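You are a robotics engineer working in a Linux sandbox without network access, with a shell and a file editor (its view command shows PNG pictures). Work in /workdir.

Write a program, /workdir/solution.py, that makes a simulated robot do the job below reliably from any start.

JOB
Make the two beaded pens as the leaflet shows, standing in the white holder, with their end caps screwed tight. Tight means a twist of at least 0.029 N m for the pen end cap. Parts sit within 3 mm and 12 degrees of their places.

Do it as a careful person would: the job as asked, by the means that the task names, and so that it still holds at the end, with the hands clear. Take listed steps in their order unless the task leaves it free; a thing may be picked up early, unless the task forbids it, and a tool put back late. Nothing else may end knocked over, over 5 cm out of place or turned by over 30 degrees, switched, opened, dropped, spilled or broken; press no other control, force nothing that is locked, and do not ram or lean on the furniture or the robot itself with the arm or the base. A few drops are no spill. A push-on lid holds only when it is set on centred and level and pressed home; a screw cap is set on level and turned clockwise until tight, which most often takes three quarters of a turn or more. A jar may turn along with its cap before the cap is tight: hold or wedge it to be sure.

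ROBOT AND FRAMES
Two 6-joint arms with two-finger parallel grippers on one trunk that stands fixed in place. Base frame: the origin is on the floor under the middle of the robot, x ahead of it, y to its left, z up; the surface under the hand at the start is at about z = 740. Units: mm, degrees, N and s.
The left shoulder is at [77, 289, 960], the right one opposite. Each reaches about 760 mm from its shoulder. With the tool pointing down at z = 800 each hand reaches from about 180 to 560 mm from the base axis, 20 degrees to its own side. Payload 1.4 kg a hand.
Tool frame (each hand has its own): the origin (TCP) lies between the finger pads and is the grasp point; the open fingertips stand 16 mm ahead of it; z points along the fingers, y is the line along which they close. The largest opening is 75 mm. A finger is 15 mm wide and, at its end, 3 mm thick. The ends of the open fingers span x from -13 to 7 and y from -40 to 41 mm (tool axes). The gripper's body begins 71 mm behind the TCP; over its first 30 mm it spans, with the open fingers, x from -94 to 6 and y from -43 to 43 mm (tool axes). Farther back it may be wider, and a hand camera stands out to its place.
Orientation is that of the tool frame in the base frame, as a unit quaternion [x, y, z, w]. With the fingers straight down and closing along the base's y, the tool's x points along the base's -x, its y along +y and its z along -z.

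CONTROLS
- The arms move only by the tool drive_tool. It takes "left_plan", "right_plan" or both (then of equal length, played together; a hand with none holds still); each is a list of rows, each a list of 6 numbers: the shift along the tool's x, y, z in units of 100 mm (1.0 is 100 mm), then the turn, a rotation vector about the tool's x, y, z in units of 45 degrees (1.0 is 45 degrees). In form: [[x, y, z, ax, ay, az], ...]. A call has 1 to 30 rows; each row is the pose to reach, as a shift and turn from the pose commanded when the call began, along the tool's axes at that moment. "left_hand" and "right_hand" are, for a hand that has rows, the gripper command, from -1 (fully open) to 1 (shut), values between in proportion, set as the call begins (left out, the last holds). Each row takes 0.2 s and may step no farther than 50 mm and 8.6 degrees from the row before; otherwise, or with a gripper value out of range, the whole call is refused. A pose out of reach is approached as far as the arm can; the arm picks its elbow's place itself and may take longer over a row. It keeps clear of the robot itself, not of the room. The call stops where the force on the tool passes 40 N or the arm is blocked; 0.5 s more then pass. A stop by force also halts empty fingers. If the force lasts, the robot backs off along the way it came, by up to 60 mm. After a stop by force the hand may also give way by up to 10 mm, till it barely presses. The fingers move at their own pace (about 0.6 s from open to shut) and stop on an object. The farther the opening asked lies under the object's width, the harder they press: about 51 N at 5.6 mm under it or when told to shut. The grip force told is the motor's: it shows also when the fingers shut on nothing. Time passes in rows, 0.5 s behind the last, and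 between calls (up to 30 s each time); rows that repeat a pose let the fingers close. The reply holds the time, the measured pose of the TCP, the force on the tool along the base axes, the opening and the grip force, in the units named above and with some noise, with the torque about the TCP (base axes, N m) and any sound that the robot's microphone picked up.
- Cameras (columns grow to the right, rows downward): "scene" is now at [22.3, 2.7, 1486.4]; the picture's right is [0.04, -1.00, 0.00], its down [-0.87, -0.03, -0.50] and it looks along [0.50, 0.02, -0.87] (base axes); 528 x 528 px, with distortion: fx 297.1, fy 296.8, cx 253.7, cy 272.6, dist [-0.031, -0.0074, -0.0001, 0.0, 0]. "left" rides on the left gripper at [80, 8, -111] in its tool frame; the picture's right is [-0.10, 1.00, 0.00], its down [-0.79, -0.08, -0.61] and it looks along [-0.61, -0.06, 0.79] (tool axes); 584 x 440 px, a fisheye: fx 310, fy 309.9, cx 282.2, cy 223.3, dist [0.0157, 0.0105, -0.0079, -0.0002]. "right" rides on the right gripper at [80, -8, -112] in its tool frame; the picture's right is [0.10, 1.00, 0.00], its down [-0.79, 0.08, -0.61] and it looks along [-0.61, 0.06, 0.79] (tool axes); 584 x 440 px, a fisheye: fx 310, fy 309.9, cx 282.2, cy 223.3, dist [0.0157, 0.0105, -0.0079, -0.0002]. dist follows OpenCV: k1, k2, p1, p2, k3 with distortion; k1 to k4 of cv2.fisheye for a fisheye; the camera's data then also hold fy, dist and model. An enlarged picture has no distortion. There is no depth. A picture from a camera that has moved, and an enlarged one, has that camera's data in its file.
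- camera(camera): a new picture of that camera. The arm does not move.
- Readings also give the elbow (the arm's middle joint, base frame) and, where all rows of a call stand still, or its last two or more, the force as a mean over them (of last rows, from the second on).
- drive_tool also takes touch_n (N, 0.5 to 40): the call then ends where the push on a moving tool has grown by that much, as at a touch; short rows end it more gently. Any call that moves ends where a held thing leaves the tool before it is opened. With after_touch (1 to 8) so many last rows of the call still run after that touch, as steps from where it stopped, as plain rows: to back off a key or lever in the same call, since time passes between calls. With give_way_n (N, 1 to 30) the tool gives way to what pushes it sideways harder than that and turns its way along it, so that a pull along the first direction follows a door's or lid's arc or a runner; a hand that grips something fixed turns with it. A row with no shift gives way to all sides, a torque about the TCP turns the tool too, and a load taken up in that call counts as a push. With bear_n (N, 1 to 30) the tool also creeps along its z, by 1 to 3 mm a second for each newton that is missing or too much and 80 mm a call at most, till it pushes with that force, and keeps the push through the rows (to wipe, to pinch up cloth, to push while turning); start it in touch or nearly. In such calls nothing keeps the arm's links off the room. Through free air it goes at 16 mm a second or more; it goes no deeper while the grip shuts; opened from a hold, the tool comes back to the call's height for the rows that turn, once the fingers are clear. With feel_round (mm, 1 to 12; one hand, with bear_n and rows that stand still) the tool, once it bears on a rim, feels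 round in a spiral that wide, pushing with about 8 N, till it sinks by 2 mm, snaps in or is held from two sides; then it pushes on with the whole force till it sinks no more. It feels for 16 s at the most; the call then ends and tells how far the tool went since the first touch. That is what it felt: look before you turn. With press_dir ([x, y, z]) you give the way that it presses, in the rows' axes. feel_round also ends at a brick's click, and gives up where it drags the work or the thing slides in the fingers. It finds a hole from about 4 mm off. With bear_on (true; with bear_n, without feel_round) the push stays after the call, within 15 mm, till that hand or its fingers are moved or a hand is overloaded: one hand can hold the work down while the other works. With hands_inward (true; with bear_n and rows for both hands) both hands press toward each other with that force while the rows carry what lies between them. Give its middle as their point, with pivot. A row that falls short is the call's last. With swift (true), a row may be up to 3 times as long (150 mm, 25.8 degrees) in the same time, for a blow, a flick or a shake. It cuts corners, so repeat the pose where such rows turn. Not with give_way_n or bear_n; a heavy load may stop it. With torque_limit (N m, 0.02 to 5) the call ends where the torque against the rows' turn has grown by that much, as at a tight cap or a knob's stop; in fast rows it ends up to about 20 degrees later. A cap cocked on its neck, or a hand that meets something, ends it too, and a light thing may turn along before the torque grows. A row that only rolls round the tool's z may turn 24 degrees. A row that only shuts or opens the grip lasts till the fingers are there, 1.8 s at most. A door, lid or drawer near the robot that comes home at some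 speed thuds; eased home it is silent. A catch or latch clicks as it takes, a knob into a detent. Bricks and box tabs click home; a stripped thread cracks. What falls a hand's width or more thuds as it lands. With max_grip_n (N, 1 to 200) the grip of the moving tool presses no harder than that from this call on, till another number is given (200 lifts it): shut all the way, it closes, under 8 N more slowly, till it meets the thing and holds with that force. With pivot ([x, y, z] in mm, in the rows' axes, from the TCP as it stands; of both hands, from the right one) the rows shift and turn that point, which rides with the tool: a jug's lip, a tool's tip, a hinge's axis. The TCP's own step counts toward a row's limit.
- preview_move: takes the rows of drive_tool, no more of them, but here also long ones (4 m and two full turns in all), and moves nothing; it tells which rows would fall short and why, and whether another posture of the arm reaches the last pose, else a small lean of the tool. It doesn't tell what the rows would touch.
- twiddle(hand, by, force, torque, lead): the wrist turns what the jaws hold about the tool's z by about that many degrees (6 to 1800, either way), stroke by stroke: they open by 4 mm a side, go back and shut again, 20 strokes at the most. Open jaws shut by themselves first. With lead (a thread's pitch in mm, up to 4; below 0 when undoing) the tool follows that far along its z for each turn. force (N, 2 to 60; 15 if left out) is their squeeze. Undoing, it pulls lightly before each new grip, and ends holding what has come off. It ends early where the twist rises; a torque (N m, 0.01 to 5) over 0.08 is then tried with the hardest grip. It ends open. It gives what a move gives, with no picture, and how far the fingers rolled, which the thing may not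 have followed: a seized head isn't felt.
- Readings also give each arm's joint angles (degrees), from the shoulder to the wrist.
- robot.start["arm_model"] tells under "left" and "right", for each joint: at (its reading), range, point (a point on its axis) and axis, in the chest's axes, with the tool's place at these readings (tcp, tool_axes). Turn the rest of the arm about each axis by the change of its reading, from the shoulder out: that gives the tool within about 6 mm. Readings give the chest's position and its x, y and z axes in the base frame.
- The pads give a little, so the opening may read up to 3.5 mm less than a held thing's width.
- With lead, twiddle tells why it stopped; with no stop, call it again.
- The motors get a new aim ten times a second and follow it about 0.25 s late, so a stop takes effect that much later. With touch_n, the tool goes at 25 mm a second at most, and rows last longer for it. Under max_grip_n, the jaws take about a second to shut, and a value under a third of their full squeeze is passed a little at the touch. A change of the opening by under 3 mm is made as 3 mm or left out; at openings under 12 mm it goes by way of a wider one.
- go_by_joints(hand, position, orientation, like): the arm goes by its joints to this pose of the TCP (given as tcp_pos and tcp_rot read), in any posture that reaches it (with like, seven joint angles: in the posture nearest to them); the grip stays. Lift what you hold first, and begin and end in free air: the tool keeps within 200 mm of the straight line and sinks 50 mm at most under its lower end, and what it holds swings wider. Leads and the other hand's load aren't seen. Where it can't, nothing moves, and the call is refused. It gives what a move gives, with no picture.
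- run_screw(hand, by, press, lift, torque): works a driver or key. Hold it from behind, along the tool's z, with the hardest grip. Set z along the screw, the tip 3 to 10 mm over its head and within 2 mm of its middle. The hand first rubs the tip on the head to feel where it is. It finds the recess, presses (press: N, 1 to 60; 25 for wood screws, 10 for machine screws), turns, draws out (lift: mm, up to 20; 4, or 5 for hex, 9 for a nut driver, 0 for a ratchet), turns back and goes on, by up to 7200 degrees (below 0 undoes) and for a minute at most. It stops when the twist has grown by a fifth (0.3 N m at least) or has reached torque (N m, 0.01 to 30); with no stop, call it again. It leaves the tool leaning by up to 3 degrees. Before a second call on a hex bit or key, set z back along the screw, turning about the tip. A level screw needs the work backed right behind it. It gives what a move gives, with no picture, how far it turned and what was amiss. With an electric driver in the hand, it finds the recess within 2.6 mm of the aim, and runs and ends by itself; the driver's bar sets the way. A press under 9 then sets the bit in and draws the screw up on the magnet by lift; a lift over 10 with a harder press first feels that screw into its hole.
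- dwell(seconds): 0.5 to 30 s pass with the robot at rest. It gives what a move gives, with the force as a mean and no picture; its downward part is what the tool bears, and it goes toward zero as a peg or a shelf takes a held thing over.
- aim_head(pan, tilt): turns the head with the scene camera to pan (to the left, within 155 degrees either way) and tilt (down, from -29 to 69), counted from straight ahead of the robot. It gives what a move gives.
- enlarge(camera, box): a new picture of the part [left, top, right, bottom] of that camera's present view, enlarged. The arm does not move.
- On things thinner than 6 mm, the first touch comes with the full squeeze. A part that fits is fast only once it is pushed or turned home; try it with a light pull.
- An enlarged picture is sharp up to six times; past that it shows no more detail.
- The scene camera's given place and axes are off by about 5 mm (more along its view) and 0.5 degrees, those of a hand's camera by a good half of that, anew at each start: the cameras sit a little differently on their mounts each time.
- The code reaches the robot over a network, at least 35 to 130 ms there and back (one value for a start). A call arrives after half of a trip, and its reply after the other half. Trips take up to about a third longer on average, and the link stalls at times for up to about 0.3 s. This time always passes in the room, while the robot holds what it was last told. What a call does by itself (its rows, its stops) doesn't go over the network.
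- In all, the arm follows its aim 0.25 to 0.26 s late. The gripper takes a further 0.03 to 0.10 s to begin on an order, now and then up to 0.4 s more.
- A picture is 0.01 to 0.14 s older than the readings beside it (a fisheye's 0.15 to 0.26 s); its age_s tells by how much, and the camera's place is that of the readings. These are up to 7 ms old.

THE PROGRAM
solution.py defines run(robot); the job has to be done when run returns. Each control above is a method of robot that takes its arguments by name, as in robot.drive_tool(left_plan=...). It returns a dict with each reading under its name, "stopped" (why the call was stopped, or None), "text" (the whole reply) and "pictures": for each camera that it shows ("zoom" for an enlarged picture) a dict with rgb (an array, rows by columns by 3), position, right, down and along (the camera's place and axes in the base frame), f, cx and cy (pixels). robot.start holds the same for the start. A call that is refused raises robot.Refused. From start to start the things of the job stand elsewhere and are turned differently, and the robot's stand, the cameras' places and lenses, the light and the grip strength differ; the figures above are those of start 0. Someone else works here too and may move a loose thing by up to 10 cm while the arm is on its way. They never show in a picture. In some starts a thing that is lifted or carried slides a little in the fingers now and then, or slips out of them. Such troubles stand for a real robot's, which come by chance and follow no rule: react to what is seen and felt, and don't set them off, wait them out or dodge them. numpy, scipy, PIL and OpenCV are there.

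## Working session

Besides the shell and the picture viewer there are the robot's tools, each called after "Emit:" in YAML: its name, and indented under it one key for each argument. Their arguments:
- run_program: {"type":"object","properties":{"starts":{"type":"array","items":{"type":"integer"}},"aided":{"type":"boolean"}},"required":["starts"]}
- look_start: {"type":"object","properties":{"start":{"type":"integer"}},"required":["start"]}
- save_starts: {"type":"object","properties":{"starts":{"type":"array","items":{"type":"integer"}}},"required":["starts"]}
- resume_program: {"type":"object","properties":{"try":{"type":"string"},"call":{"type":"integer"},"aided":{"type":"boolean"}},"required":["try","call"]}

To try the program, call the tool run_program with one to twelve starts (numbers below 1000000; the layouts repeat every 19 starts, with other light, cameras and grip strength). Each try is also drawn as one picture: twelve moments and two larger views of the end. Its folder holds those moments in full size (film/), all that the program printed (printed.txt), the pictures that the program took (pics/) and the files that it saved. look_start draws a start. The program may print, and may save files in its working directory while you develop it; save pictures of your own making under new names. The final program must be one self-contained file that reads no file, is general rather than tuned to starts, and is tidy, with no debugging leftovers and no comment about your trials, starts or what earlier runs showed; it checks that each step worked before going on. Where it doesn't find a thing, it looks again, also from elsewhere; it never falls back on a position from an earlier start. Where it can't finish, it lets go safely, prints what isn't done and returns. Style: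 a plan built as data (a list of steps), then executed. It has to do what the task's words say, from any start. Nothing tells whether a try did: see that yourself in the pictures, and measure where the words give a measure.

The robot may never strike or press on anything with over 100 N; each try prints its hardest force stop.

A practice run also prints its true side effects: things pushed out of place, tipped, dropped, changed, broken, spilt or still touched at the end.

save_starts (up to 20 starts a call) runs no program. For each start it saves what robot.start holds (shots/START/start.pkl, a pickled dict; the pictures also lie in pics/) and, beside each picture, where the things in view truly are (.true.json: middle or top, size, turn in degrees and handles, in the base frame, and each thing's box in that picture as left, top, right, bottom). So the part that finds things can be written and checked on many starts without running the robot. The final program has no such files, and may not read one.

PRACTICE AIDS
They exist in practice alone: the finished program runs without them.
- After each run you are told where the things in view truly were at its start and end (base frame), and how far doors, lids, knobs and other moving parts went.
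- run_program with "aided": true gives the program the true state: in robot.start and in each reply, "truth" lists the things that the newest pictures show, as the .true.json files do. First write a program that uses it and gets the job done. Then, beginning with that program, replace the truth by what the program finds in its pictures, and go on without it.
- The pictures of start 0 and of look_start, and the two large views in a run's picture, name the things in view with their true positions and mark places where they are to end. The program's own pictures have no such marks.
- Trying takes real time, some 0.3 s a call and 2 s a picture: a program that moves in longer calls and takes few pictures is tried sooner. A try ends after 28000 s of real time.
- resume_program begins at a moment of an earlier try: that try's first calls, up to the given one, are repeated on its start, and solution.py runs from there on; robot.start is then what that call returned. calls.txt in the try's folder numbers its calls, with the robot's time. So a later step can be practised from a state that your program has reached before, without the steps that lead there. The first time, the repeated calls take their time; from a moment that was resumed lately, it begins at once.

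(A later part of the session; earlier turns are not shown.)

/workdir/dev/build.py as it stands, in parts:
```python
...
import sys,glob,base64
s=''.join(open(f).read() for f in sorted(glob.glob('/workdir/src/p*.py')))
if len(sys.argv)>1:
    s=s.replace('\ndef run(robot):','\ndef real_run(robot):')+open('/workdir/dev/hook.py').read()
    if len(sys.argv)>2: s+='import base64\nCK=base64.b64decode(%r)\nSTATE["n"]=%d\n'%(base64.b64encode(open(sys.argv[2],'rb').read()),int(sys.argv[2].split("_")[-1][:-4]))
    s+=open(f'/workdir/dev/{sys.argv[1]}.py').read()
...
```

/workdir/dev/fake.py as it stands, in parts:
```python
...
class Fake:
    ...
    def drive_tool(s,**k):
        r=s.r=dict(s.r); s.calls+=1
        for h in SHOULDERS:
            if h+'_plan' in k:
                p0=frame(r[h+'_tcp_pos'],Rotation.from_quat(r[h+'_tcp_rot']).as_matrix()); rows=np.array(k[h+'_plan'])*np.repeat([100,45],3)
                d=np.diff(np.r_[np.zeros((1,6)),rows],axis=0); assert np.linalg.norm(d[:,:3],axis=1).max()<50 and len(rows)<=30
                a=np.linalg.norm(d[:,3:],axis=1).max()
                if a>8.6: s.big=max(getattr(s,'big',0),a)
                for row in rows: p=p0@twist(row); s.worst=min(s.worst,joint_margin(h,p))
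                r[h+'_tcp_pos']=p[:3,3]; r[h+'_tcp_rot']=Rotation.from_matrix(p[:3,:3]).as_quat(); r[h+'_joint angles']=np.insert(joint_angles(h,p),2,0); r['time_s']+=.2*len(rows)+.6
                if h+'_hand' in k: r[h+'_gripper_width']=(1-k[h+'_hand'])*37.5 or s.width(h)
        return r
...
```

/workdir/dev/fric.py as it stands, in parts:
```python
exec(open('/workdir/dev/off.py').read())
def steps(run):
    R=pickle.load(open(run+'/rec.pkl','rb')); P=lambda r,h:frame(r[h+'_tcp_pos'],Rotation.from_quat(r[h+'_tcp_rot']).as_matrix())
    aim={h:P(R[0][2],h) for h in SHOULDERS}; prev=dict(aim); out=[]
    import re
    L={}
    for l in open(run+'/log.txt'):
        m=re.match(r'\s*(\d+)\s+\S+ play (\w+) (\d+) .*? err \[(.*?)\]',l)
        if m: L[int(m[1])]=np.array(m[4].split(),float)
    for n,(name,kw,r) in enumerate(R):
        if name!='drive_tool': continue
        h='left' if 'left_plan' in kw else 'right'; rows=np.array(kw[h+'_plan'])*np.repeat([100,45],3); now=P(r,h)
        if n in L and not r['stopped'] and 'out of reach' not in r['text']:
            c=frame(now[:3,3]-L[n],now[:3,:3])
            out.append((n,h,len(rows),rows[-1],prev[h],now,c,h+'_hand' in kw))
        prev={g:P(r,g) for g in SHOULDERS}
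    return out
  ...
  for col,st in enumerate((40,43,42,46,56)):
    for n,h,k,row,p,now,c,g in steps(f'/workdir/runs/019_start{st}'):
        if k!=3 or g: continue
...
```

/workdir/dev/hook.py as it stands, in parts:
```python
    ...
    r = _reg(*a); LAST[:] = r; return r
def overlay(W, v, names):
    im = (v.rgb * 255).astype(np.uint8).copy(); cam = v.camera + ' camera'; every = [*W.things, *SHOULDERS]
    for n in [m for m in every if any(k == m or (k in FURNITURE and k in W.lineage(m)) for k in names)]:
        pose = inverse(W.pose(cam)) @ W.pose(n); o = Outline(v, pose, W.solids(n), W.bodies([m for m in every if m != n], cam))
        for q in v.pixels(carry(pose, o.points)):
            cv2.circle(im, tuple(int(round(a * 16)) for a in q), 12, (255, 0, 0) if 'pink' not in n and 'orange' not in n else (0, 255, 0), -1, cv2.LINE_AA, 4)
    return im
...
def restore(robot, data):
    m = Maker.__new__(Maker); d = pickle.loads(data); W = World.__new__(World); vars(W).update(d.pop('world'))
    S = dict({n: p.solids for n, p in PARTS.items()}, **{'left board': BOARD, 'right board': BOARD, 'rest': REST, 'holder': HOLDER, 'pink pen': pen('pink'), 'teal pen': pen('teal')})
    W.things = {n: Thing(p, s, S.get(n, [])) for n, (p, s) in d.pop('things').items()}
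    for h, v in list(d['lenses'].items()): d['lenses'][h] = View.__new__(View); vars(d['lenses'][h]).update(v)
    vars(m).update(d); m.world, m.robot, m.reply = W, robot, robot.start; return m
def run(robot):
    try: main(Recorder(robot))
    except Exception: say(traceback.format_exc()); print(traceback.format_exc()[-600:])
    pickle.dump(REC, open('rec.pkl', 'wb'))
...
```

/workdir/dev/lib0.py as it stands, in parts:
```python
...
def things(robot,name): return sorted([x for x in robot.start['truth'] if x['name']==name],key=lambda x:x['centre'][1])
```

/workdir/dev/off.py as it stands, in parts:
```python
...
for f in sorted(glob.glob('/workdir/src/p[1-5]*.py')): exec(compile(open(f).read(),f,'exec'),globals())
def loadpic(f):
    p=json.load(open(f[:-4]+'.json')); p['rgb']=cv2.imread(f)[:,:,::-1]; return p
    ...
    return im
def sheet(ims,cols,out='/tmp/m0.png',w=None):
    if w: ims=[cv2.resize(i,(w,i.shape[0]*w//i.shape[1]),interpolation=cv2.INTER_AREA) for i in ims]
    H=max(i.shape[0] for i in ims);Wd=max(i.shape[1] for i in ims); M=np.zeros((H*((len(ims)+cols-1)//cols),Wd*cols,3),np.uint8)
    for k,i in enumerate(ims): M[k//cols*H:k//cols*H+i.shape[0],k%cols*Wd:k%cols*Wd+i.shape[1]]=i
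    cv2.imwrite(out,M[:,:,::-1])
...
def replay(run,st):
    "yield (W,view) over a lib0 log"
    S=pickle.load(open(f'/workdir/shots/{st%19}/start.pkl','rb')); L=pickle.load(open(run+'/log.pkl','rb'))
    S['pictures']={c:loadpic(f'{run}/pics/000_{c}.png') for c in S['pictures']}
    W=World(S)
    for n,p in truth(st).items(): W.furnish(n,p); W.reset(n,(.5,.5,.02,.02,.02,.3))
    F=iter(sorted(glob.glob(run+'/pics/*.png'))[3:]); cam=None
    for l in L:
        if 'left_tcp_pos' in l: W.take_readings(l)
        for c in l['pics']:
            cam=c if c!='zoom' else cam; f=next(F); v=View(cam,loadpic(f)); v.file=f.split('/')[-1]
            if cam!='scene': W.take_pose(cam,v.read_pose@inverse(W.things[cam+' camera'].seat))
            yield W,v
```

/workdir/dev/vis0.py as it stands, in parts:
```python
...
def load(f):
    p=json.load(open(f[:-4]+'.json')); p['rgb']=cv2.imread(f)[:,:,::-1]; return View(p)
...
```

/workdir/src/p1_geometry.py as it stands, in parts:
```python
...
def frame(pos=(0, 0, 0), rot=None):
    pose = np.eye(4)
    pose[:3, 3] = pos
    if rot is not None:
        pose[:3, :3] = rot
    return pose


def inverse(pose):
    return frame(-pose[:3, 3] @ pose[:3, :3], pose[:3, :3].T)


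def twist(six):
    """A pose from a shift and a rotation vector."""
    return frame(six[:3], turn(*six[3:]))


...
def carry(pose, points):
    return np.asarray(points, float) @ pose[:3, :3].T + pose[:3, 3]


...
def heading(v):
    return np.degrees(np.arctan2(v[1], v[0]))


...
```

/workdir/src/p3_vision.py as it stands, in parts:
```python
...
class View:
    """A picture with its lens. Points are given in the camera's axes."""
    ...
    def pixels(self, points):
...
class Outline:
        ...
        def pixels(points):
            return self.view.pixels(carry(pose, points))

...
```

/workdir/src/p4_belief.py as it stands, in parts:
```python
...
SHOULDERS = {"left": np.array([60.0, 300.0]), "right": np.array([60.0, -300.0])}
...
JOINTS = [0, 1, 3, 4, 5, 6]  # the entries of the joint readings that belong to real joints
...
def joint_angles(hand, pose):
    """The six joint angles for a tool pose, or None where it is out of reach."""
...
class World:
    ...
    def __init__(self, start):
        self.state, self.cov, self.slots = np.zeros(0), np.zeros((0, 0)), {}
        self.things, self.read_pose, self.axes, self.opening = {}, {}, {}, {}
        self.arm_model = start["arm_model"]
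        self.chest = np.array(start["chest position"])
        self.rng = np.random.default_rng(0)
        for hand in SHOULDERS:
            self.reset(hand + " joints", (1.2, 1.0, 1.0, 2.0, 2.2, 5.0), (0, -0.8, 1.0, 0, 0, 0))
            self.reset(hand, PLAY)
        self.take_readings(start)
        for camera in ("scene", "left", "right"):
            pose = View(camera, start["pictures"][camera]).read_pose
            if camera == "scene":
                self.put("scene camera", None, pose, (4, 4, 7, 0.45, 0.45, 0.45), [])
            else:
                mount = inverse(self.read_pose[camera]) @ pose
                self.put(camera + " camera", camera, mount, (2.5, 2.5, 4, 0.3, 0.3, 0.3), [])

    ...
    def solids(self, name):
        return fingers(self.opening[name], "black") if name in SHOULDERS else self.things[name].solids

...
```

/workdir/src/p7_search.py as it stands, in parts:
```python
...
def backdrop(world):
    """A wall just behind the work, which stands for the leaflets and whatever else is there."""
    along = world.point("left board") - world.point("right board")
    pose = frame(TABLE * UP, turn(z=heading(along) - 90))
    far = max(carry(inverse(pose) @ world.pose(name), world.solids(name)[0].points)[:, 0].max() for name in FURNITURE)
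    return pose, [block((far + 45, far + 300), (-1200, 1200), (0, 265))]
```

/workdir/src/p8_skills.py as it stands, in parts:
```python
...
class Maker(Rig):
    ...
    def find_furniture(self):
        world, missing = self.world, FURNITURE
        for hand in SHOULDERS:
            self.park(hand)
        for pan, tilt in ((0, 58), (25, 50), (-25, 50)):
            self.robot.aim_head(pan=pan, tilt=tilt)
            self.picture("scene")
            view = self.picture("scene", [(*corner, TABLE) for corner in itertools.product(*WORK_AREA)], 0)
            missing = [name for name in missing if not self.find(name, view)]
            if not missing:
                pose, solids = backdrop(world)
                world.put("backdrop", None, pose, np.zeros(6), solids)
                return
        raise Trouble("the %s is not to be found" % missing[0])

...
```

View /tmp/m0.png

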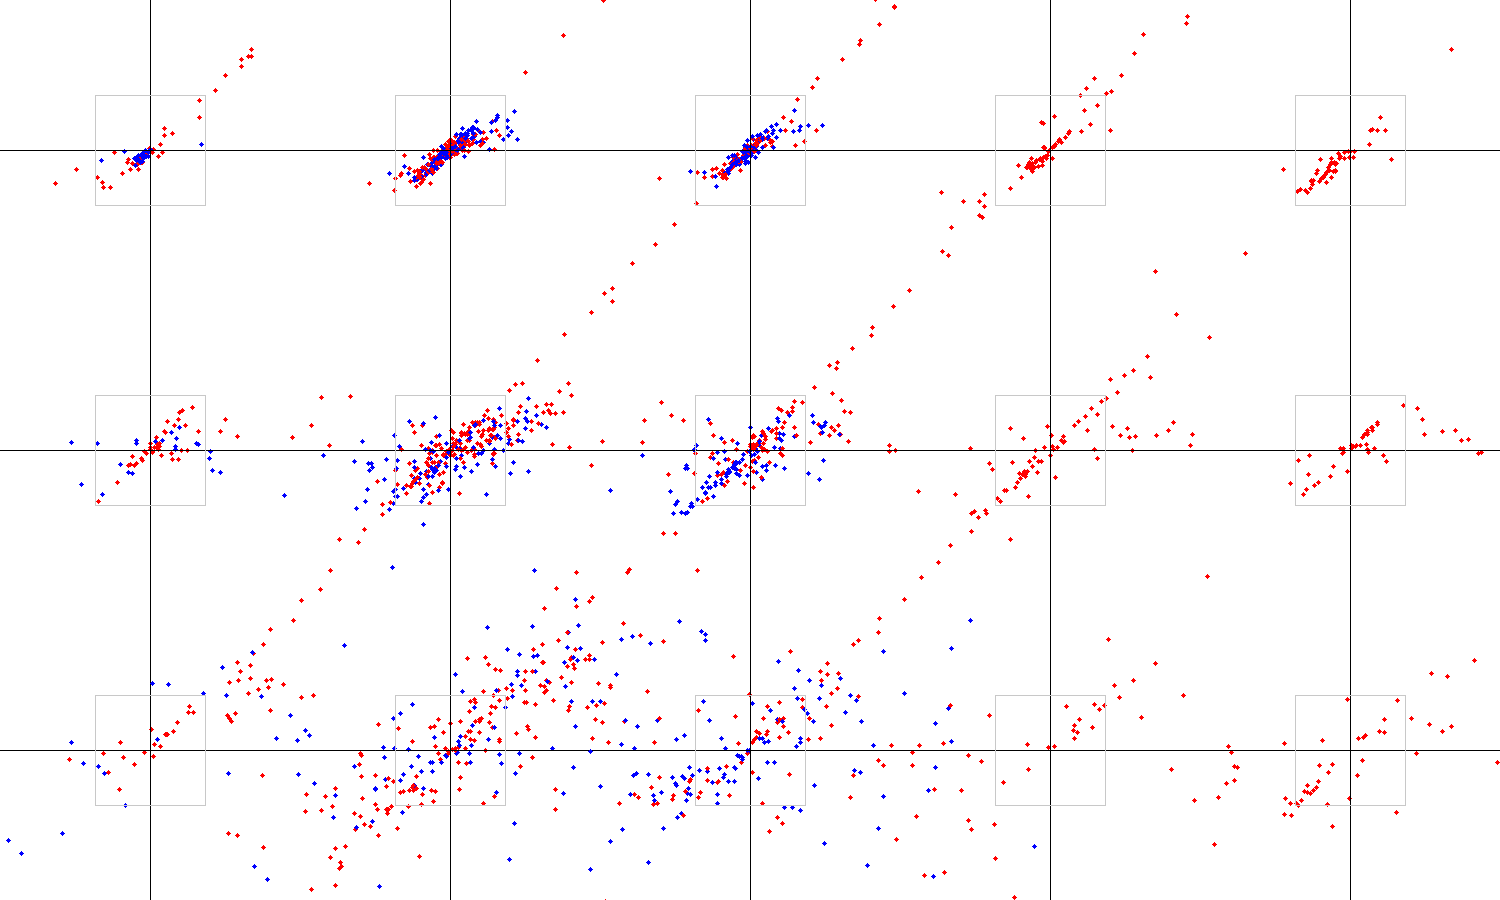

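```bash
cd /workdir; cat > /tmp/t.py <<'E'
exec(open('/workdir/dev/off.py').read())
P=lambda r,h:frame(r[h+'_tcp_pos'],Rotation.from_quat(r[h+'_tcp_rot']).as_matrix())
def series(run,h,a,b):
    R=pickle.load(open(run+'/rec.pkl','rb')); c=None
    for n in range(a,b+1):
        name,kw,r=R[n]
        if name!='drive_tool':
            z=list(r['pictures'].values())
            if z: print(n,'   pic',np.array(z[0]['position']))
            continue
        if h+'_plan' not in kw: continue
        row=np.array(kw[h+'_plan'][-1])*np.repeat([100,45],3); now=P(r,h)
        if c is None: c=now; p0=now; q0=joint_angles(h,now); j0=np.take(r[h+'_joint angles'],JOINTS)
        else: c=c@twist(row)
        print(n,'%.1f'%r['time_s'],'cmd',c[:3,3]-p0[:3,3],'pos',now[:3,3]-p0[:3,3],'qc',(joint_angles(h,c)-q0)[:4],'q',np.take(r[h+'_joint angles'],JOINTS)-j0)
series('/workdir/runs/019_start40','right',146,174)
E
python3 /tmp/t.py; python3 - <<'E'
import pickle
R=pickle.load(open('/workdir/runs/019_start40/rec.pkl','rb')); print(R[164][2]['text'][:900])
E
```

```text
146 187.0 cmd [0. 0. 0.] pos [0. 0. 0.] qc [0. 0. 0. 0.] q [0. 0. 0. 0. 0. 0.]
147 188.2 cmd [ 0.02 -0.54 -3.  ] pos [-0.4 -0.3 -4. ] qc [-0.05 -0.12  0.9  -0.78] q [ 0.   0.   0.9 -0.8  0.   0. ]
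148 189.4 cmd [ 0.52 -0.83 -3.  ] pos [-0.1 -0.5 -4.1] qc [-0.11 -0.06  0.79 -0.73] q [-0.1  0.   0.9 -0.8  0.   0. ]
149    pic [324.5 243.2 903.8]
150    pic [407.   10.2 949. ]
151 191.1 cmd [ 1.6  -0.54 -5.99] pos [ 0.9  0.  -5.1] qc [-0.16  0.28  0.85 -1.13] q [-0.1  0.1  0.9 -1.1  0.   0. ]
152 192.2 cmd [ 1.13 -0.9  -8.27] pos [ 0.6 -0.7 -9.2] qc [-0.16  0.1   1.7  -1.79] q [-0.1  0.1  2.  -2.   0.   0. ]
153    pic [324.5 243.1 903.8]
154    pic [407.8  10.  943.7]
155 193.9 cmd [ 1.78 -0.91 -5.65] pos [ 1.1 -0.3 -7.3] qc [-0.2   0.24  0.84 -1.08] q [-0.1  0.2  1.4 -1.7  0.   0. ]
156 195.2 cmd [ 1.46 -1.59 -5.65] pos [ 1.3 -0.5 -7.2] qc [-0.24  0.01  1.26 -1.27] q [-0.2  0.2  1.4 -1.7  0.   0. ]
157 196.3 cmd [ 0.98 -2.13 -5.66] pos [ 1.1 -0.4 -7.2] qc [-0.25 -0.22  1.69 -1.45] q [-0.1  0.1  1.5 -1.7  0.   0. ]
158 197.5 cmd [ 0.64 -2.73 -5.66] pos [ 0.7 -1.4 -9. ] qc [-0.27 -0.44  2.07 -1.62] q [-0.2  0.1  1.8 -1.7 -0.1  0. ]
159 198.7 cmd [ 0.63 -2.49 -3.66] pos [ 0.2 -1.5 -9.1] qc [-0.25 -0.4   1.55 -1.14] q [-0.1  0.1  1.7 -1.6  0.   0. ]
160 199.9 cmd [ 1.01 -2.16 -1.59] pos [ 0.3 -1.7 -6.8] qc [-0.25 -0.24  0.78 -0.54] q [-0.2  0.1  1.1 -1.  -0.1  0. ]
161 201.1 cmd [ 1.32 -1.63 -1.59] pos [ 0.2 -1.3 -6.3] qc [-0.23 -0.04  0.43 -0.38] q [-0.1  0.1  1.  -0.9 -0.1  0. ]
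162    pic [324.3 243.2 903.7]
163    pic [407.5   9.3 947.4]
164 202.9 cmd [ 2.47 -1.26 -1.58] pos [ 2.2 -0.1 -2.4] qc [-0.28  0.34 -0.25 -0.08] q [-0.2  0.3  0.  -0.5 -0.1  0. ]
165 204.1 cmd [ 1.43 -2.32 -4.59] pos [ 0.3 -1.4 -8.8] qc [-0.29 -0.16  1.33 -1.16] q [-0.2  0.3  1.4 -1.3 -0.1  0. ]
166 205.2 cmd [ 1.93 -2.32 -4.58] pos [ 0.8 -1.8 -8.9] qc [-0.33 -0.04  1.11 -1.06] q [-0.2  0.3  1.3 -1.3 -0.1  0. ]
167    pic [324.2 243.2 903.7]
168    pic [408.2   9.1 945. ]
169 207.0 cmd [ 2.87 -2.09 -2.58] pos [ 1.9 -1.2 -5.1] qc [-0.38  0.25  0.14 -0.37] q [-0.2  0.3  0.6 -0.8 -0.1 -0.1]
170 208.2 cmd [ 2.47 -2.58 -4.5 ] pos [ 2.1 -1.2 -5.1] qc [-0.39  0.04  0.94 -0.97] q [-0.3  0.3  0.6 -0.9 -0.1 -0.1]
171 209.3 cmd [ 1.9  -3.09 -6.42] pos [  0.7  -2.1 -10.9] qc [-0.39 -0.21  1.82 -1.6 ] q [-0.3  0.3  1.8 -1.6 -0.1 -0.1]
172 210.5 cmd [ 2.4  -2.8  -3.41] pos [ 1.  -1.7 -8. ] qc [-0.4  -0.03  0.82 -0.78] q [-0.3  0.3  1.1 -1.1 -0.1 -0.1]
173    pic [324.1 243.1 903.6]
174    pic [408.6   8.8 945.8]
time_s: 202.9
left_tcp_pos: [425.6, 157.1, 940.4]
left_tcp_rot: [0.282, 0.766, -0.119, 0.565]
left_wrist_force: [-0.6, 0.0, 0.3]
left_mean force: [-0.16, -0.03, 0.16]
left_wrist_torque: [0.0, 0.0, 0.01]
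left_gripper_width: 33.0
left_grip_force: 0.1
left_joint angles: [16.7, -7.0, 0.0, 150.1, -33.0, 75.4, -13.6]
left_elbow: [47.9, 303.0, 1221.8]
right_tcp_pos: [500.8, 109.0, 921.1]
right_tcp_rot: [-0.334, 0.873, 0.151, 0.321]
right_wrist_force: [-1.9, -1.2, -1.4]
right_mean force: [-2.41, -1.92, -1.1]
right_wrist_torque: [0.06, -0.01, 0.01]
right_gripper_width: 14.6
right_grip_force: 13.2
right_joint angles: [42.0, 50.2, 0.0, 53.2, 35.1, 87.2, 1.2]
right_elbow: [226.0, -151.0, 1129.1]
right joints allow a turn about the tool's z of: [120.0, -120.0]
chest position: [0.0, 0.1, 960.1]
chest axes: [[1.0, 0.0, 0.0], [0.0, 1.0, 0.0], [0.0, 0.0, 1.0]]
head pan, tilt: [0.1, 58.0]
```

```bash
cd /workdir; cat > /tmp/t.py <<'E'
exec(open('/workdir/dev/off.py').read())
P=lambda r,h:frame(r[h+'_tcp_pos'],Rotation.from_quat(r[h+'_tcp_rot']).as_matrix())
def seqs(run,h):
    R=pickle.load(open(run+'/rec.pkl','rb')); out=[]; cur=[]; c=None
    for name,kw,r in R:
        if name!='drive_tool' or h+'_plan' not in kw: continue
        rows=np.array(kw[h+'_plan'])*np.repeat([100,45],3); now=P(r,h)
        if len(rows)!=3 or r['stopped'] or 'reach' in r['text'] or c is None or joint_angles(h,c@twist(rows[-1])) is None:
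            if len(cur)>4: out.append(np.array(cur))
            cur=[]; c=now
            if joint_angles(h,c) is None: c=None; continue
        else: c=c@twist(rows[-1])
        cur.append([joint_angles(h,c),np.take(r[h+'_joint angles'],JOINTS)])
    return out
for st in (40,42,43,46,47,56):
  for h in SHOULDERS:
    S=seqs(f'/workdir/runs/019_start{st}',h); o=[]
    for j in range(6):
        best=[]
        for b in np.arange(0.02,.7,.02):
            e=0;n=0
            for s in S:
                c=s[:,0,j]-s[0,0,j]; q=s[:,1,j]-s[0,1,j]
                off=np.arange(-.9,.9,.02)[:,None]
                e+=((np.clip(q[:-1],c[1:]+off-b,c[1:]+off+b)-q[1:])**2).sum(1).min(); n+=len(q)-1
            best.append((np.sqrt(e/max(n,1)),b))
        o.append('%.2f(%.2f)'%min(best)[::-1])
    print(st,h[0],n,*o)
E
python3 /tmp/t.py
```

```text
40 l 46 0.22(0.06) 0.48(0.05) 0.26(0.11) 0.64(0.14) 0.20(0.09) 0.22(0.03)
40 r 0 0.02(0.00) 0.02(0.00) 0.02(0.00) 0.02(0.00) 0.02(0.00) 0.02(0.00)
42 l 125 0.68(0.78) 0.68(0.78) 0.68(0.26) 0.32(1.79) 0.68(2.64) 0.68(0.65)
42 r 99 0.16(0.05) 0.38(0.04) 0.26(0.14) 0.22(0.09) 0.16(0.02) 0.14(0.03)
43 l 194 0.68(0.78) 0.68(1.02) 0.54(0.22) 0.68(2.11) 0.68(2.70) 0.68(0.53)
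43 r 109 0.16(0.06) 0.42(0.08) 0.26(0.23) 0.16(0.15) 0.20(0.03) 0.18(0.04)
46 l 19 0.02(0.03) 0.16(0.05) 0.26(0.11) 0.24(0.06) 0.02(0.03) 0.06(0.01)
46 r 0 0.02(0.00) 0.02(0.00) 0.02(0.00) 0.02(0.00) 0.02(0.00) 0.02(0.00)
47 l 27 0.08(0.04) 0.10(0.08) 0.22(0.15) 0.20(0.10) 0.14(0.08) 0.12(0.03)
47 r 31 0.12(0.06) 0.62(0.05) 0.48(0.31) 0.28(0.19) 0.20(0.00) 0.16(0.02)
56 l 29 0.04(0.05) 0.56(0.03) 0.24(0.07) 0.14(0.04) 0.02(0.02) 0.36(0.03)
56 r 0 0.02(0.00) 0.02(0.00) 0.02(0.00) 0.02(0.00) 0.02(0.00) 0.02(0.00)
```

```bash
cd /workdir; for s in 42 43; do echo "#### $s"; awk '/== tighten/{f=1} f' runs/019_start$s/log.txt | grep -E "tighten|torque_limit|TROUBLE|CHECK|stopped|reach" | sed -E "s/the commanded pose.*//; s/\{'torque_limit': //; s/ play / /" | cut -c1-190 | awk 'NR<4||NR%2==0||/TROUBLE|tighten|stopped/'; done
```

```text
#### 42
343  416.0 == tighten left cap pink pen
434  537.1 left 18 0.08} at [515.3   9.  897.7] err [56.6  14.38 49.49] 13.1 F [2.7, 6.2, 8.3] w 10.1 52.2  
442  548.3 left 3  at [491.9   4.1 897.2] err [-71.11  42.77 -80.24] 24.2 F [0.4, -0.1, 0.4] w 26.0 0.1 stopped in row 3 (left hand): the arm was blocked (hand on the other arm); 
442  548.3 TROUBLE the left arm met something
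#### 43
342  428.2 == tighten left cap pink pen
378  491.9 left 18 0.08} at [492.8  91.8 911.4] err [-1.84 -0.42  2.61] 0.2 F [-1.0, -0.8, 0.8] w 10.6 55.3  
384  506.4 left 19 0.08} at [492.7  91.2 911.3] err [-2.22 -1.11  2.67] 0.3 F [-1.0, -0.1, 0.3] w 10.9 54.8  
389  519.5 left 18 0.08} at [493.2  91.4 910.8] err [-1.91 -0.81  2.42] 0.1 F [-2.5, -0.1, -0.1] w 10.4 55.0  
399  546.6 left 19 0.08} at [493.4  91.  912.9] err [-1.82 -1.56  4.69] 0.2 F [-2.7, -0.1, 1.3] w 10.6 54.7  
410  574.2 left 18 0.08} at [493.5  91.2 912.4] err [-1.81 -1.65  4.21] 0.4 F [-3.0, 0.2, 0.5] w 10.6 55.2  
420  600.9 left 18 0.08} at [493.7  91.3 911.9] err [-1.62 -1.82  3.8 ] 0.1 F [-1.1, 0.1, 1.0] w 10.4 55.4  
431  628.8 left 18 0.08} at [493.6  92.3 911.1] err [-1.45 -1.03  3.26] 0.1 F [-1.1, 0.6, -0.1] w 10.9 54.9  
444  659.5 left 18 0.08} at [493.4  92.3 910.1] err [-1.85 -1.22  2.2 ] 0.2 F [-2.2, 0.0, -0.4] w 10.4 55.2  
455  686.5 left 18 0.08} at [490.7  91.9 911.6] err [-3.61 -3.88  6.73] 54.3 F [0.6, 0.1, 1.6] w 10.9 55.3 stopped in row 6 (left hand): the torque grew by the amount asked; 
461  695.2 left 19 0.08} at [490.2  91.4 909.6] err [-4.01 -5.01  4.98] 70.8 F [-1.0, 0.6, 1.0] w 10.2 54.9 stopped in row 3 (left hand): the torque grew by the amount asked; 
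468  704.3 left 18 0.08} at [490.9  90.8 911.5] err [-3.64 -5.66  6.95] 68.7 F [-0.5, 0.4, 0.3] w 10.2 54.7 stopped in row 4 (left hand): the torque grew by the amount asked; 
473  709.4 CHECKPOINT tighten left cap pink pen
511  766.6 CHECKPOINT stand_pen left teal pen
595  874.4 CHECKPOINT thread right blue star teal pen
684  987.8 CHECKPOINT thread left green round teal pen
731 1047.0 == tighten right cap teal pen
797 1138.8 left 3  at [525.   19.4 924.7] err [ 88.29  30.83 148.96] 33.5 F [-1.0, 0.5, 0.2] w 26.5 0.1 stopped in row 3 (left hand): the arm was blocked (hand on the other arm); 
797 1138.8 TROUBLE the left arm met something
```

```bash
cd /workdir; awk '$1>=358 && $1<=392' runs/019_start42/log.txt | sed -E "s/the commanded pose.*//; s/ play / /; s/left hand out of reach, approached as far as the arm can//" | cut -c1-210; echo; awk '$1>=745 && $1<=760' runs/019_start43/log.txt | sed -E "s/the commanded pose.*//; s/ play / /; s/left hand out of reach, approached as far as the arm can//" | cut -c1-210; grep -h -o "row [0-9]*: [a-z][^;]*;" runs/019_start*/log.txt | cut -d: -f2 | sort | uniq -c
```

```text
358  440.2 right 3  at [520.3   1.6 804.8] err [ 0.56  0.79 -0.52] 0.4 F [2.9, 0.5, -0.2] w 26.0 0.1  
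359  441.4 right 3  at [519.7   0.3 803.6] err [-0.88  0.27 -2.93] 0.2 F [-0.2, -0.3, 0.2] w 26.0 0.3  
360  442.6 right 3  at [520.9   0.4 805. ] err [-1.07 -0.33 -3.55] 0.4 F [0.5, 0.0, -0.2] w 26.0 0.1  
361  443.8 right 3  at [521.1   0.9 805.5] err [-1.3  -0.23 -4.09] 0.4 F [-0.1, -1.3, 0.8] w 26.0 0.1  
362  443.8    fit right pink pen OK 0.90 [0.08 0.6  0.99 0.02 0.03 0.01]
363  445.1 right 3  at [521.8   1.4 806.1] err [-1.1  -0.74 -4.55] 0.4 F [-0.3, 0.1, -0.4] w 26.0 0.1  
364  445.1    fit right pink pen OK 0.90 [-0.15  0.15  0.22 -0.04 -0.07  0.01]
365  446.5 right 3  at [522.1   2.3 806.8] err [-0.93 -0.18 -4.6 ] 0.4 F [0.1, 0.5, -0.6] w 26.0 0.1  
366  447.7 right 3  at [522.4   1.7 807. ] err [-0.19  0.38 -4.01] 0.3 F [0.4, 0.4, -0.2] w 26.0 0.1  
367  448.9 right 3  at [522.2   1.7 806.8] err [ 0.11  0.61 -3.51] 0.3 F [1.3, 0.4, 0.5] w 26.0 0.1  
367  448.9 == seize right pink pen
368  451.1 right 7 {'max_grip_n': 200, 'right_hand': 1.0} at [521.8   1.  806.5] err [-0.19 -0.09 -3.81] 0.5 F [-1.0, -0.7, 0.2] w 10.9 51.9  
369  452.1 left 2 {'max_grip_n': 200, 'left_hand': 0.31} at [ 359.2  340.5 1070.2] err [ 1.42 -0.61  0.13] 0.3 F [0.5, -0.6, 0.3] w 26.0 0.0  
370  455.9 left 16  at [503.5  24.6 935.4] err [-0.35  2.28  0.44] 0.4 F [0.0, 0.5, 1.0] w 26.0 0.2  
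371  455.9    fit left left FAIL 0.00 [-0.11  0.74 -1.28  0.8  -0.21 -0.21]
371  455.9    fit left pink pen OK 0.81 [ 1.62  0.54  0.44  0.3   0.01 -0.  ]
371  455.9    fit left left cap OK 0.97 [-0.36 -0.8   1.01  0.96 -0.51 -1.82]
372  458.1 left 6  at [512.3  17.7 913.6] err [-0.84  1.89 -0.17] 0.4 F [-0.7, 0.5, 0.1] w 26.0 0.1  
373  458.1    fit left left cap OK 0.93 [ 0.33 -0.32  0.27  0.97 -0.44 -2.26]
374  459.5 left 3  at [514.6  16.6 912.7] err [-0.17  2.77  0.14] 0.4 F [-1.9, 1.3, 0.1] w 26.0 0.1  
375  460.7 left 3  at [516.5  15.6 911.8] err [0.69 3.71 0.84] 0.4 F [-1.6, 1.6, 0.6] w 26.0 0.0  
376  461.9 left 3  at [517.8  15.1 910.6] err [1.4  5.06 1.67] 0.6 F [-0.5, 2.2, 0.9] w 26.0 0.1  
377  463.1 left 3  at [518.5  14.5 910. ] err [2.17 6.16 2.56] 0.7 F [-1.8, 2.4, 0.8] w 26.0 0.1  
378  464.2 left 3  at [518.6  14.3 909.9] err [3.4  6.93 3.  ] 1.0 F [-0.7, 2.3, 0.7] w 26.0 0.1  
379  465.4 left 3  at [518.5  14.1 909.9] err [4.45 7.66 3.57] 1.2 F [0.1, 2.5, 1.4] w 25.7 0.0  
380  466.6 left 3  at [518.4  14.1 909.8] err [5.44 8.37 4.06] 1.4 F [0.3, 2.2, 1.6] w 25.7 0.0  
381  467.8 left 3  at [518.6  13.8 909.7] err [6.66 8.94 4.51] 1.7 F [1.6, 2.2, 2.2] w 25.7 0.0  
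382  469.0 left 3  at [518.6  13.7 909.6] err [7.76 9.48 5.05] 1.8 F [0.6, 2.2, 2.2] w 25.7 0.0  
383  470.2 left 3  at [518.8  13.5 909.4] err [ 8.9  10.02  5.51] 2.1 F [0.6, 1.6, 1.3] w 25.7 0.0  
384  471.4 left 3  at [518.7  13.4 909.2] err [ 9.84 10.57  5.95] 2.3 F [1.2, 2.6, 2.1] w 25.7 0.1  
385  472.6 left 3  at [518.7  13.4 909.3] err [10.78 11.2   6.6 ] 2.3 F [1.4, 2.8, 2.3] w 25.7 0.0  
386  472.6    fit left left cap OK 0.97 [ 2.24  0.06 -0.12  0.5  -0.4  -0.01]
387  473.9 left 3  at [519.4  14.6 909.3] err [12.45 12.92  7.11] 2.8 F [1.3, 2.9, 1.2] w 25.7 0.1  
388  475.1 left 3  at [519.3  14.2 909.4] err [14.09 14.41  7.68] 3.4 F [1.3, 3.2, 1.7] w 25.7 0.1  
389  476.3 left 3  at [519.1  14.1 909.5] err [15.56 15.97  8.42] 3.8 F [1.6, 1.6, 2.5] w 25.7 0.0  
390  477.5 left 3  at [518.9  13.8 909.5] err [17.01 17.22  9.1 ] 4.2 F [2.1, 4.2, 2.2] w 25.5 0.1  
391  478.7 left 3  at [518.9  13.6 909.6] err [18.54 18.38  9.9 ] 4.6 F [3.2, 3.3, 2.5] w 25.5 0.1  
392  479.9 left 3  at [518.8  13.4 909.6] err [20.01 19.41 10.7 ] 4.9 F [1.8, 3.3, 2.4] w 25.5 0.1  

745 1075.6 right 3  at [524.    9.1 806.6] err [ 2.14 -0.78  1.06] 0.3 F [-0.4, -1.2, 0.3] w 25.6 0.0  
746 1075.6    fit right teal pen OK 0.90 [-0.43  0.39 -0.17 -0.07  0.04  0.01]
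746 1075.6 == seize right teal pen
747 1078.1 right 7 {'max_grip_n': 200, 'right_hand': 1.0} at [523.9   8.4 806.5] err [ 2.14 -1.18  0.86] 0.2 F [-0.7, -0.4, 1.8] w 10.8 55.1  
748 1079.3 left 2 {'max_grip_n': 200, 'left_hand': 0.31} at [ 358.8  342.1 1069.9] err [ 1.77  0.14 -0.59] 0.3 F [-0.2, 0.9, -0.6] w 26.5 0.0  
749 1083.2 left 16  at [503.1  37.  932.5] err [-0.87  2.64  0.63] 0.6 F [0.0, 1.7, -0.4] w 26.5 0.0  
750 1083.2    fit left left OK 0.56 [ 0.21  0.28 -0.17  0.03 -0.04  0.01]
750 1083.2    fit left teal pen OK 0.88 [ 1.5   0.8   1.15 -0.53  0.03  0.03]
750 1083.2    fit left right cap OK 0.95 [-0.66 -0.4   0.62  1.06 -1.2   3.33]
751 1085.5 left 6  at [517.2  29.5 915.7] err [1.25 1.9  3.35] 0.9 F [-0.1, 0.8, 0.2] w 26.5 0.1  
752 1085.5    fit left right cap OK 0.81 [ 2.36  0.67  0.44 -0.42  2.04  0.39]
753 1087.0 left 3  at [518.5  29.1 912.6] err [2.65 4.38 3.08] 0.9 F [-0.9, 2.1, 0.7] w 26.5 0.1  
754 1088.3 left 3  at [520.1  28.3 911.2] err [3.87 6.58 3.21] 1.4 F [-0.1, 1.4, 0.9] w 26.3 0.2  
755 1089.7 left 3  at [521.6  27.2 910.2] err [4.83 8.77 3.44] 1.9 F [-2.1, 3.2, 0.7] w 26.3 0.0  
756 1090.9 left 3  at [524.1  26.3 909.3] err [ 6.85 11.07  3.76] 2.3 F [-1.3, 3.2, 0.3] w 26.2 0.1  
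757 1092.1 left 3  at [524.   26.  909.3] err [ 8.58 13.21  4.39] 2.7 F [-1.5, 2.9, 1.9] w 26.2 0.0  
758 1093.3 left 3  at [523.9  25.8 909.5] err [10.33 15.26  5.16] 3.2 F [-0.4, 4.4, 2.5] w 26.2 0.1  
759 1094.6 left 3  at [523.5  25.4 909.5] err [11.3  17.3   6.25] 3.7 F [-1.2, 5.5, 2.1] w 26.0 0.0  
760 1095.8 left 3  at [523.4  25.2 909.6] err [12.19 19.21  7.49] 4.2 F [0.3, 5.5, 2.2] w 26.0 0.1  
     50  the arm would meet the robot's body;
```

```bash
cd /workdir; ls runs/019_start43/film | head -20; grep -h cheapest /tmp/fake/log5.txt | tail -3; cat > /tmp/v.py <<'E'
exec(open('/workdir/dev/off.py').read())
ims=[]
for st in (42,43):
    F=sorted(glob.glob(f'/workdir/runs/019_start{st}/pics/*.png')); ims+=[cv2.resize(loadpic(f)['rgb'],(584,528 if 'zoom' in f else 440)) for f in (F[-1],F[-2],F[-3])]
sheet(ims,3)
E
python3 /tmp/v.py
```

```text
00_0s.png
01_38s.png
02_88s.png
03_129s.png
04_186s.png
05_260s.png
06_402s.png
07_554s.png
08_695s.png
09_813s.png
10_1008s.png
11_1139s.png
289  554.0    cheapest the right cap 10.0
297  568.8    cheapest a look 1.5
310  589.4    cheapest screwing the cap of the teal pen 40.6
```

View /tmp/m0.png

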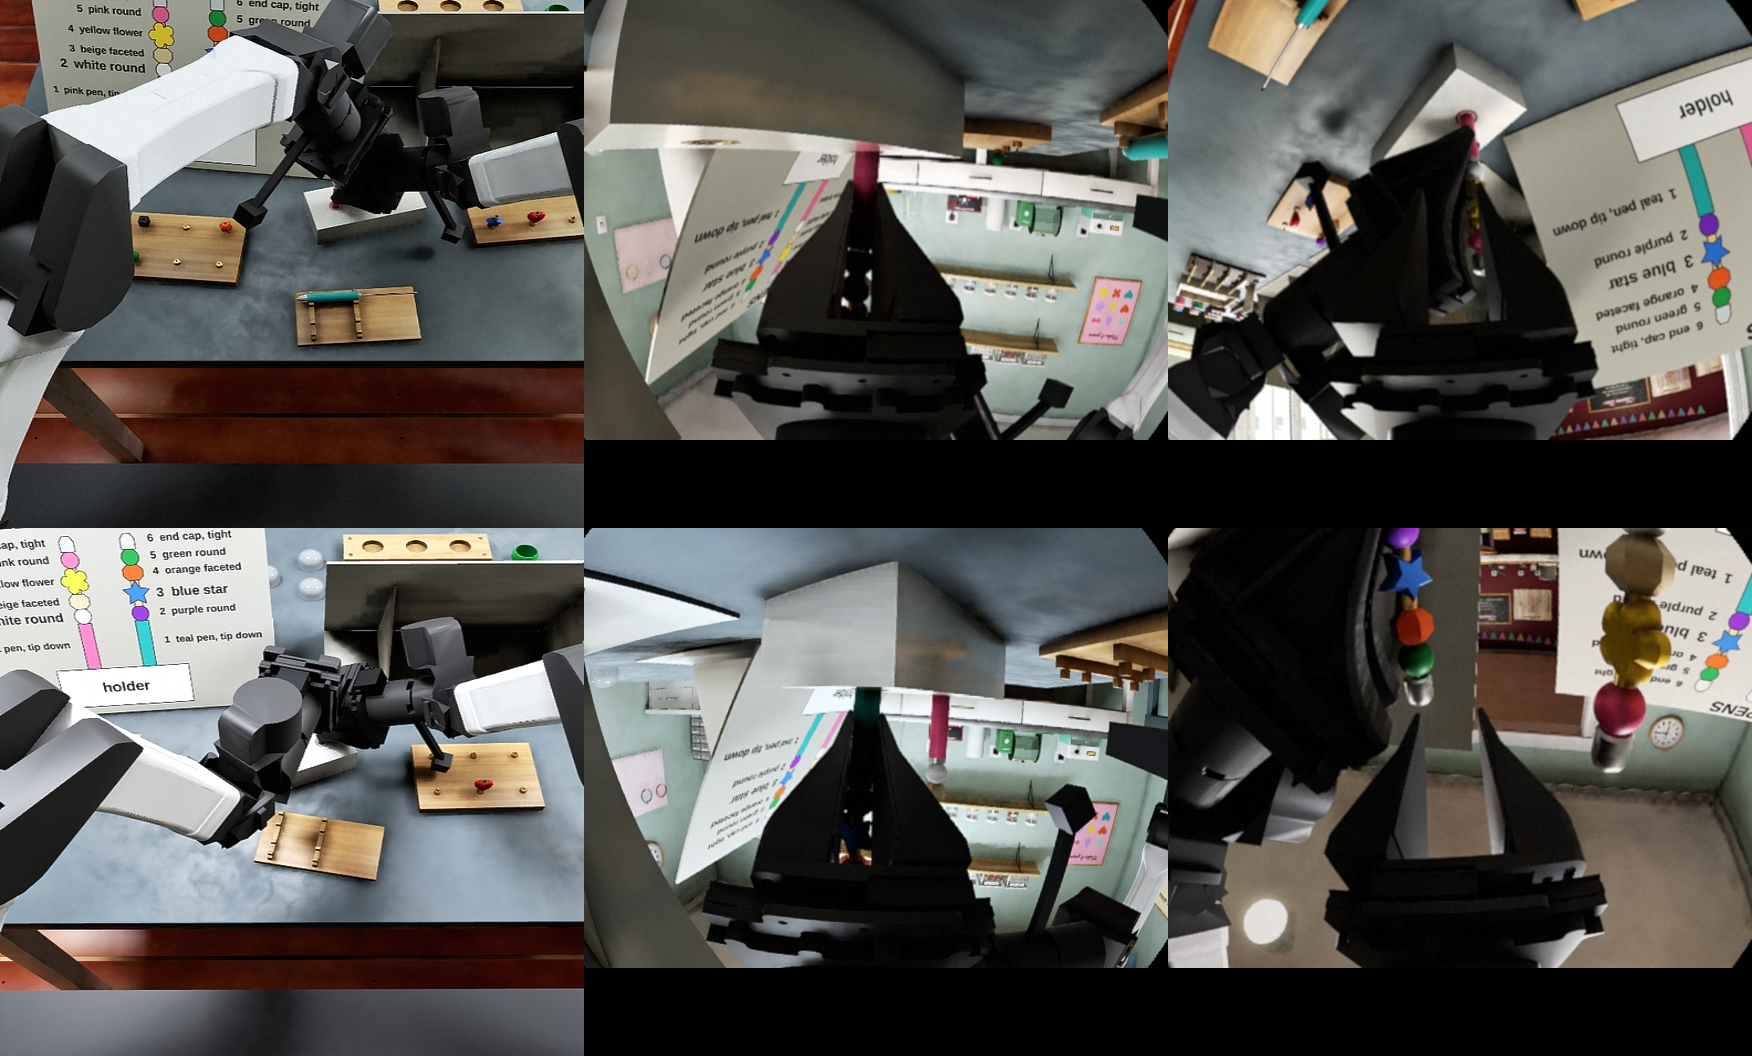

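```bash
cd /workdir; cat > dev/ck.py <<'E'
"offline: load(run,n) -> Maker restored from a checkpoint"
import os,sys,glob,json
os.makedirs('/tmp/fake',exist_ok=True); os.chdir('/tmp/fake')
for f in sorted(glob.glob('/workdir/src/p*.py')): exec(compile(open(f).read().replace('\ndef run(robot):','\ndef real_run(robot):'),f,'exec'),globals())
exec(open('/workdir/dev/hook.py').read()); STATE['draw']=False
_o=open('/workdir/dev/off.py').read(); exec(_o[_o.index('def loadpic'):_o.index('def overlay')]); exec(_o[_o.index('def sheet'):_o.index('_reg=')])
def load(run,n=None):
    class R: start={}
    f=sorted(glob.glob(f'/workdir/runs/{run}/ck_*.pkl'))[-1] if n is None else f'/workdir/runs/{run}/ck_{n:03d}.pkl'
    m=restore(R,open(f,'rb').read())
    if 'backdrop' in m.world.things: m.world.things['backdrop'].solids=backdrop(m.world)[1]
    return m
def pic(run,n,cam):
    return View(cam,loadpic(glob.glob(f'/workdir/runs/{run}/pics/{n:03d}_*.png')[0]))
def wire(W,v,names,im=None):
    im=(v.rgb**.5*255).astype(np.uint8).copy() if im is None else im; cam=v.camera+' camera'
    for n in names:
        pose=inverse(W.pose(cam))@W.pose(n)
        for s in W.solids(n):
            rim,_=s.rim(inverse(pose)[:3,3],1.5)
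            for q in v.pixels(carry(pose,rim)):
                if np.abs(q).max()<3000: cv2.circle(im,tuple(int(round(a*16)) for a in q),12,(255,0,0),-1,cv2.LINE_AA,4)
    return im
E
cat > /tmp/v.py <<'E'
exec(open('/workdir/dev/ck.py').read())
ims=[]
for st,n in ((42,443),(43,798)):
    m=load(f'019_start{st}'); W=m.world
    print(st,[ (h,np.degrees(np.arccos(-W.pose(h)[2,2])).round(),heading(W.pose(h)[:3,2]).round()) for h in SHOULDERS])
    v=pic(f'019_start{st}',n,'left'); ims.append(cv2.resize(wire(W,v,['right']),None,fx=1.4,fy=1.4))
    v=pic(f'019_start{st}',n+2,'scene'); ims.append(cv2.resize(wire(W,v,['right','left'])[30:310,150:528],(818,616)))
sheet(ims,2)
E
python3 /tmp/v.py
```

```text
42 [('left', np.float64(26.0), np.float64(-31.0)), ('right', np.float64(63.0), np.float64(70.0))]Traceback (most recent call last):
  File "/tmp/v.py", line 6, in <module>
    v=pic(f'019_start{st}',n,'left'); ims.append(cv2.resize(wire(W,v,['right']),None,fx=1.4,fy=1.4))
  File "<string>", line 14, in pic
IndexError: list index out of range
```

View /tmp/m0.png

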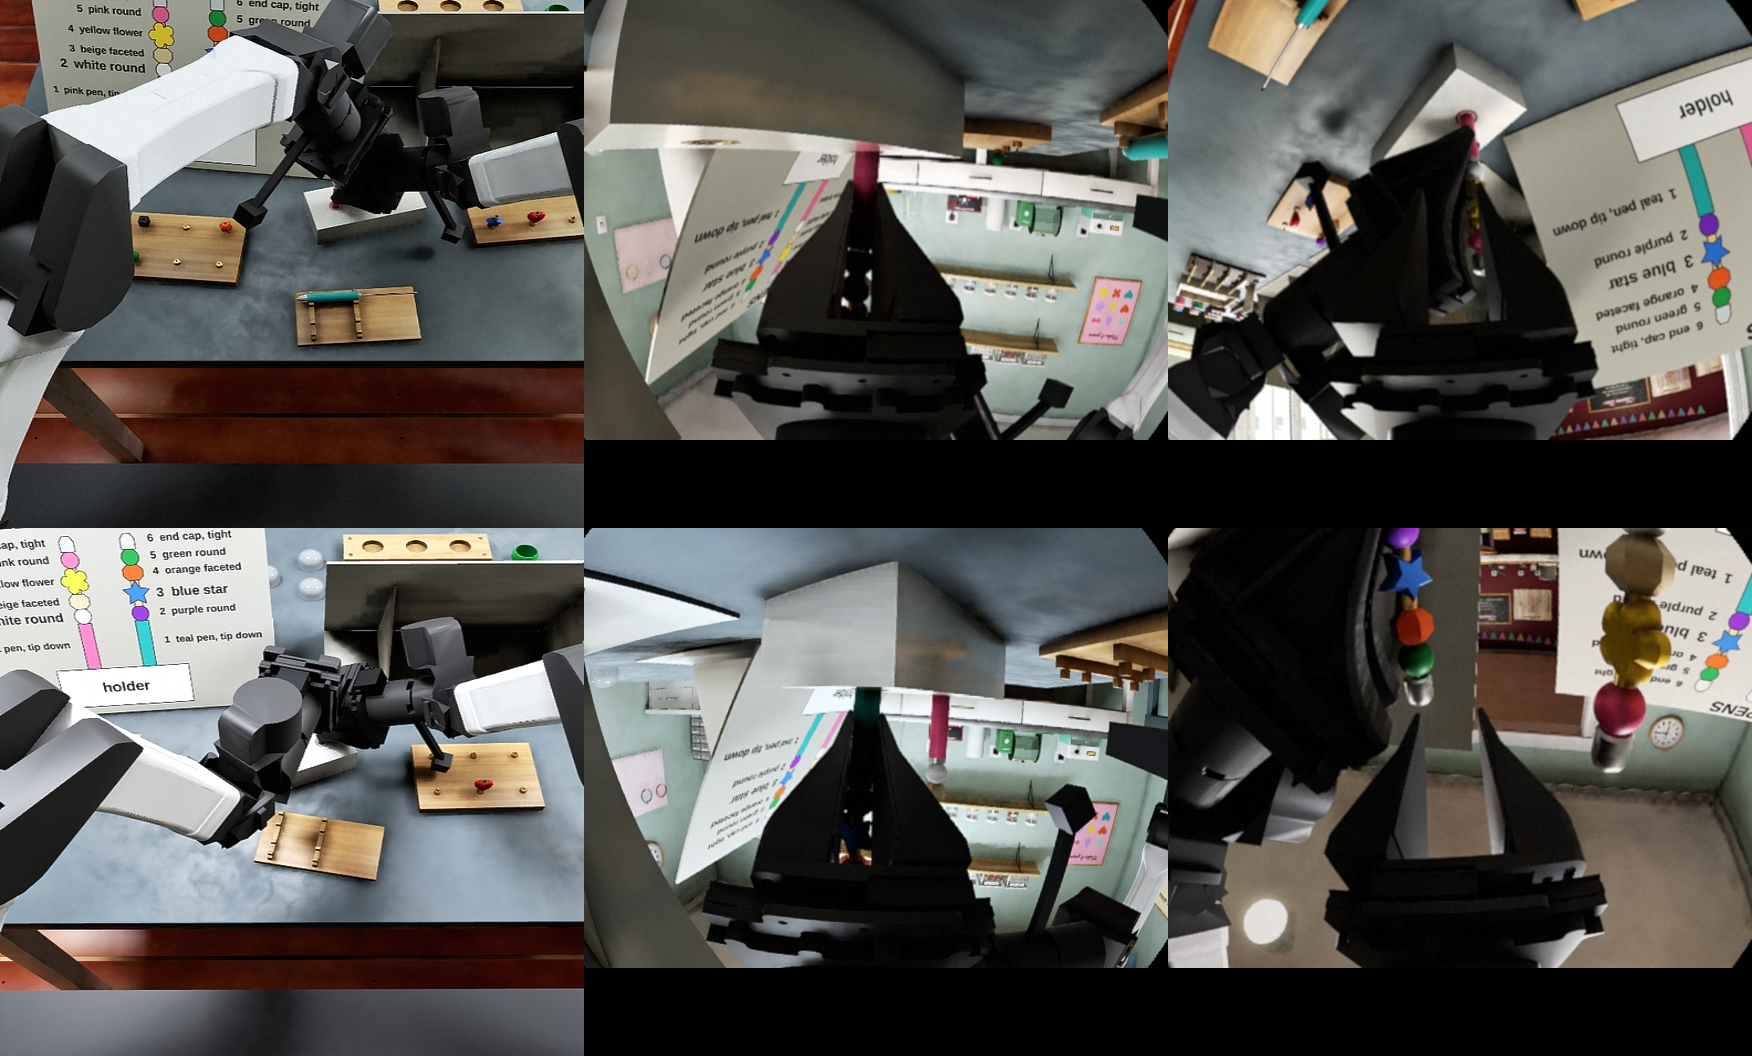

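```bash
cd /workdir; ls runs/019_start43/pics | wc -l; ls runs/019_start43/pics | tail -6; sed -i "s|    return View(cam,loadpic(glob.glob(f'/workdir/runs/{run}/pics/{n:03d}_\*.png')\[0\]))|    return View(cam,loadpic(sorted(glob.glob(f'/workdir/runs/{run}/pics/*.png'))[n] if n<0 else glob.glob(f'/workdir/runs/{run}/pics/{n:03d}_*.png')[0]))|" dev/ck.py; sed -i 's/((42,443),(43,798))/((42,-3),(43,-3))/' /tmp/v.py; python3 /tmp/v.py && echo ok
```

```text
504
856_left.json
856_left.png
857_right.json
857_right.png
858_zoom.json
858_zoom.png
42 [('left', np.float64(26.0), np.float64(-31.0)), ('right', np.float64(63.0), np.float64(70.0))]
43 [('left', np.float64(87.0), np.float64(-13.0)), ('right', np.float64(63.0), np.float64(76.0))]
ok
```

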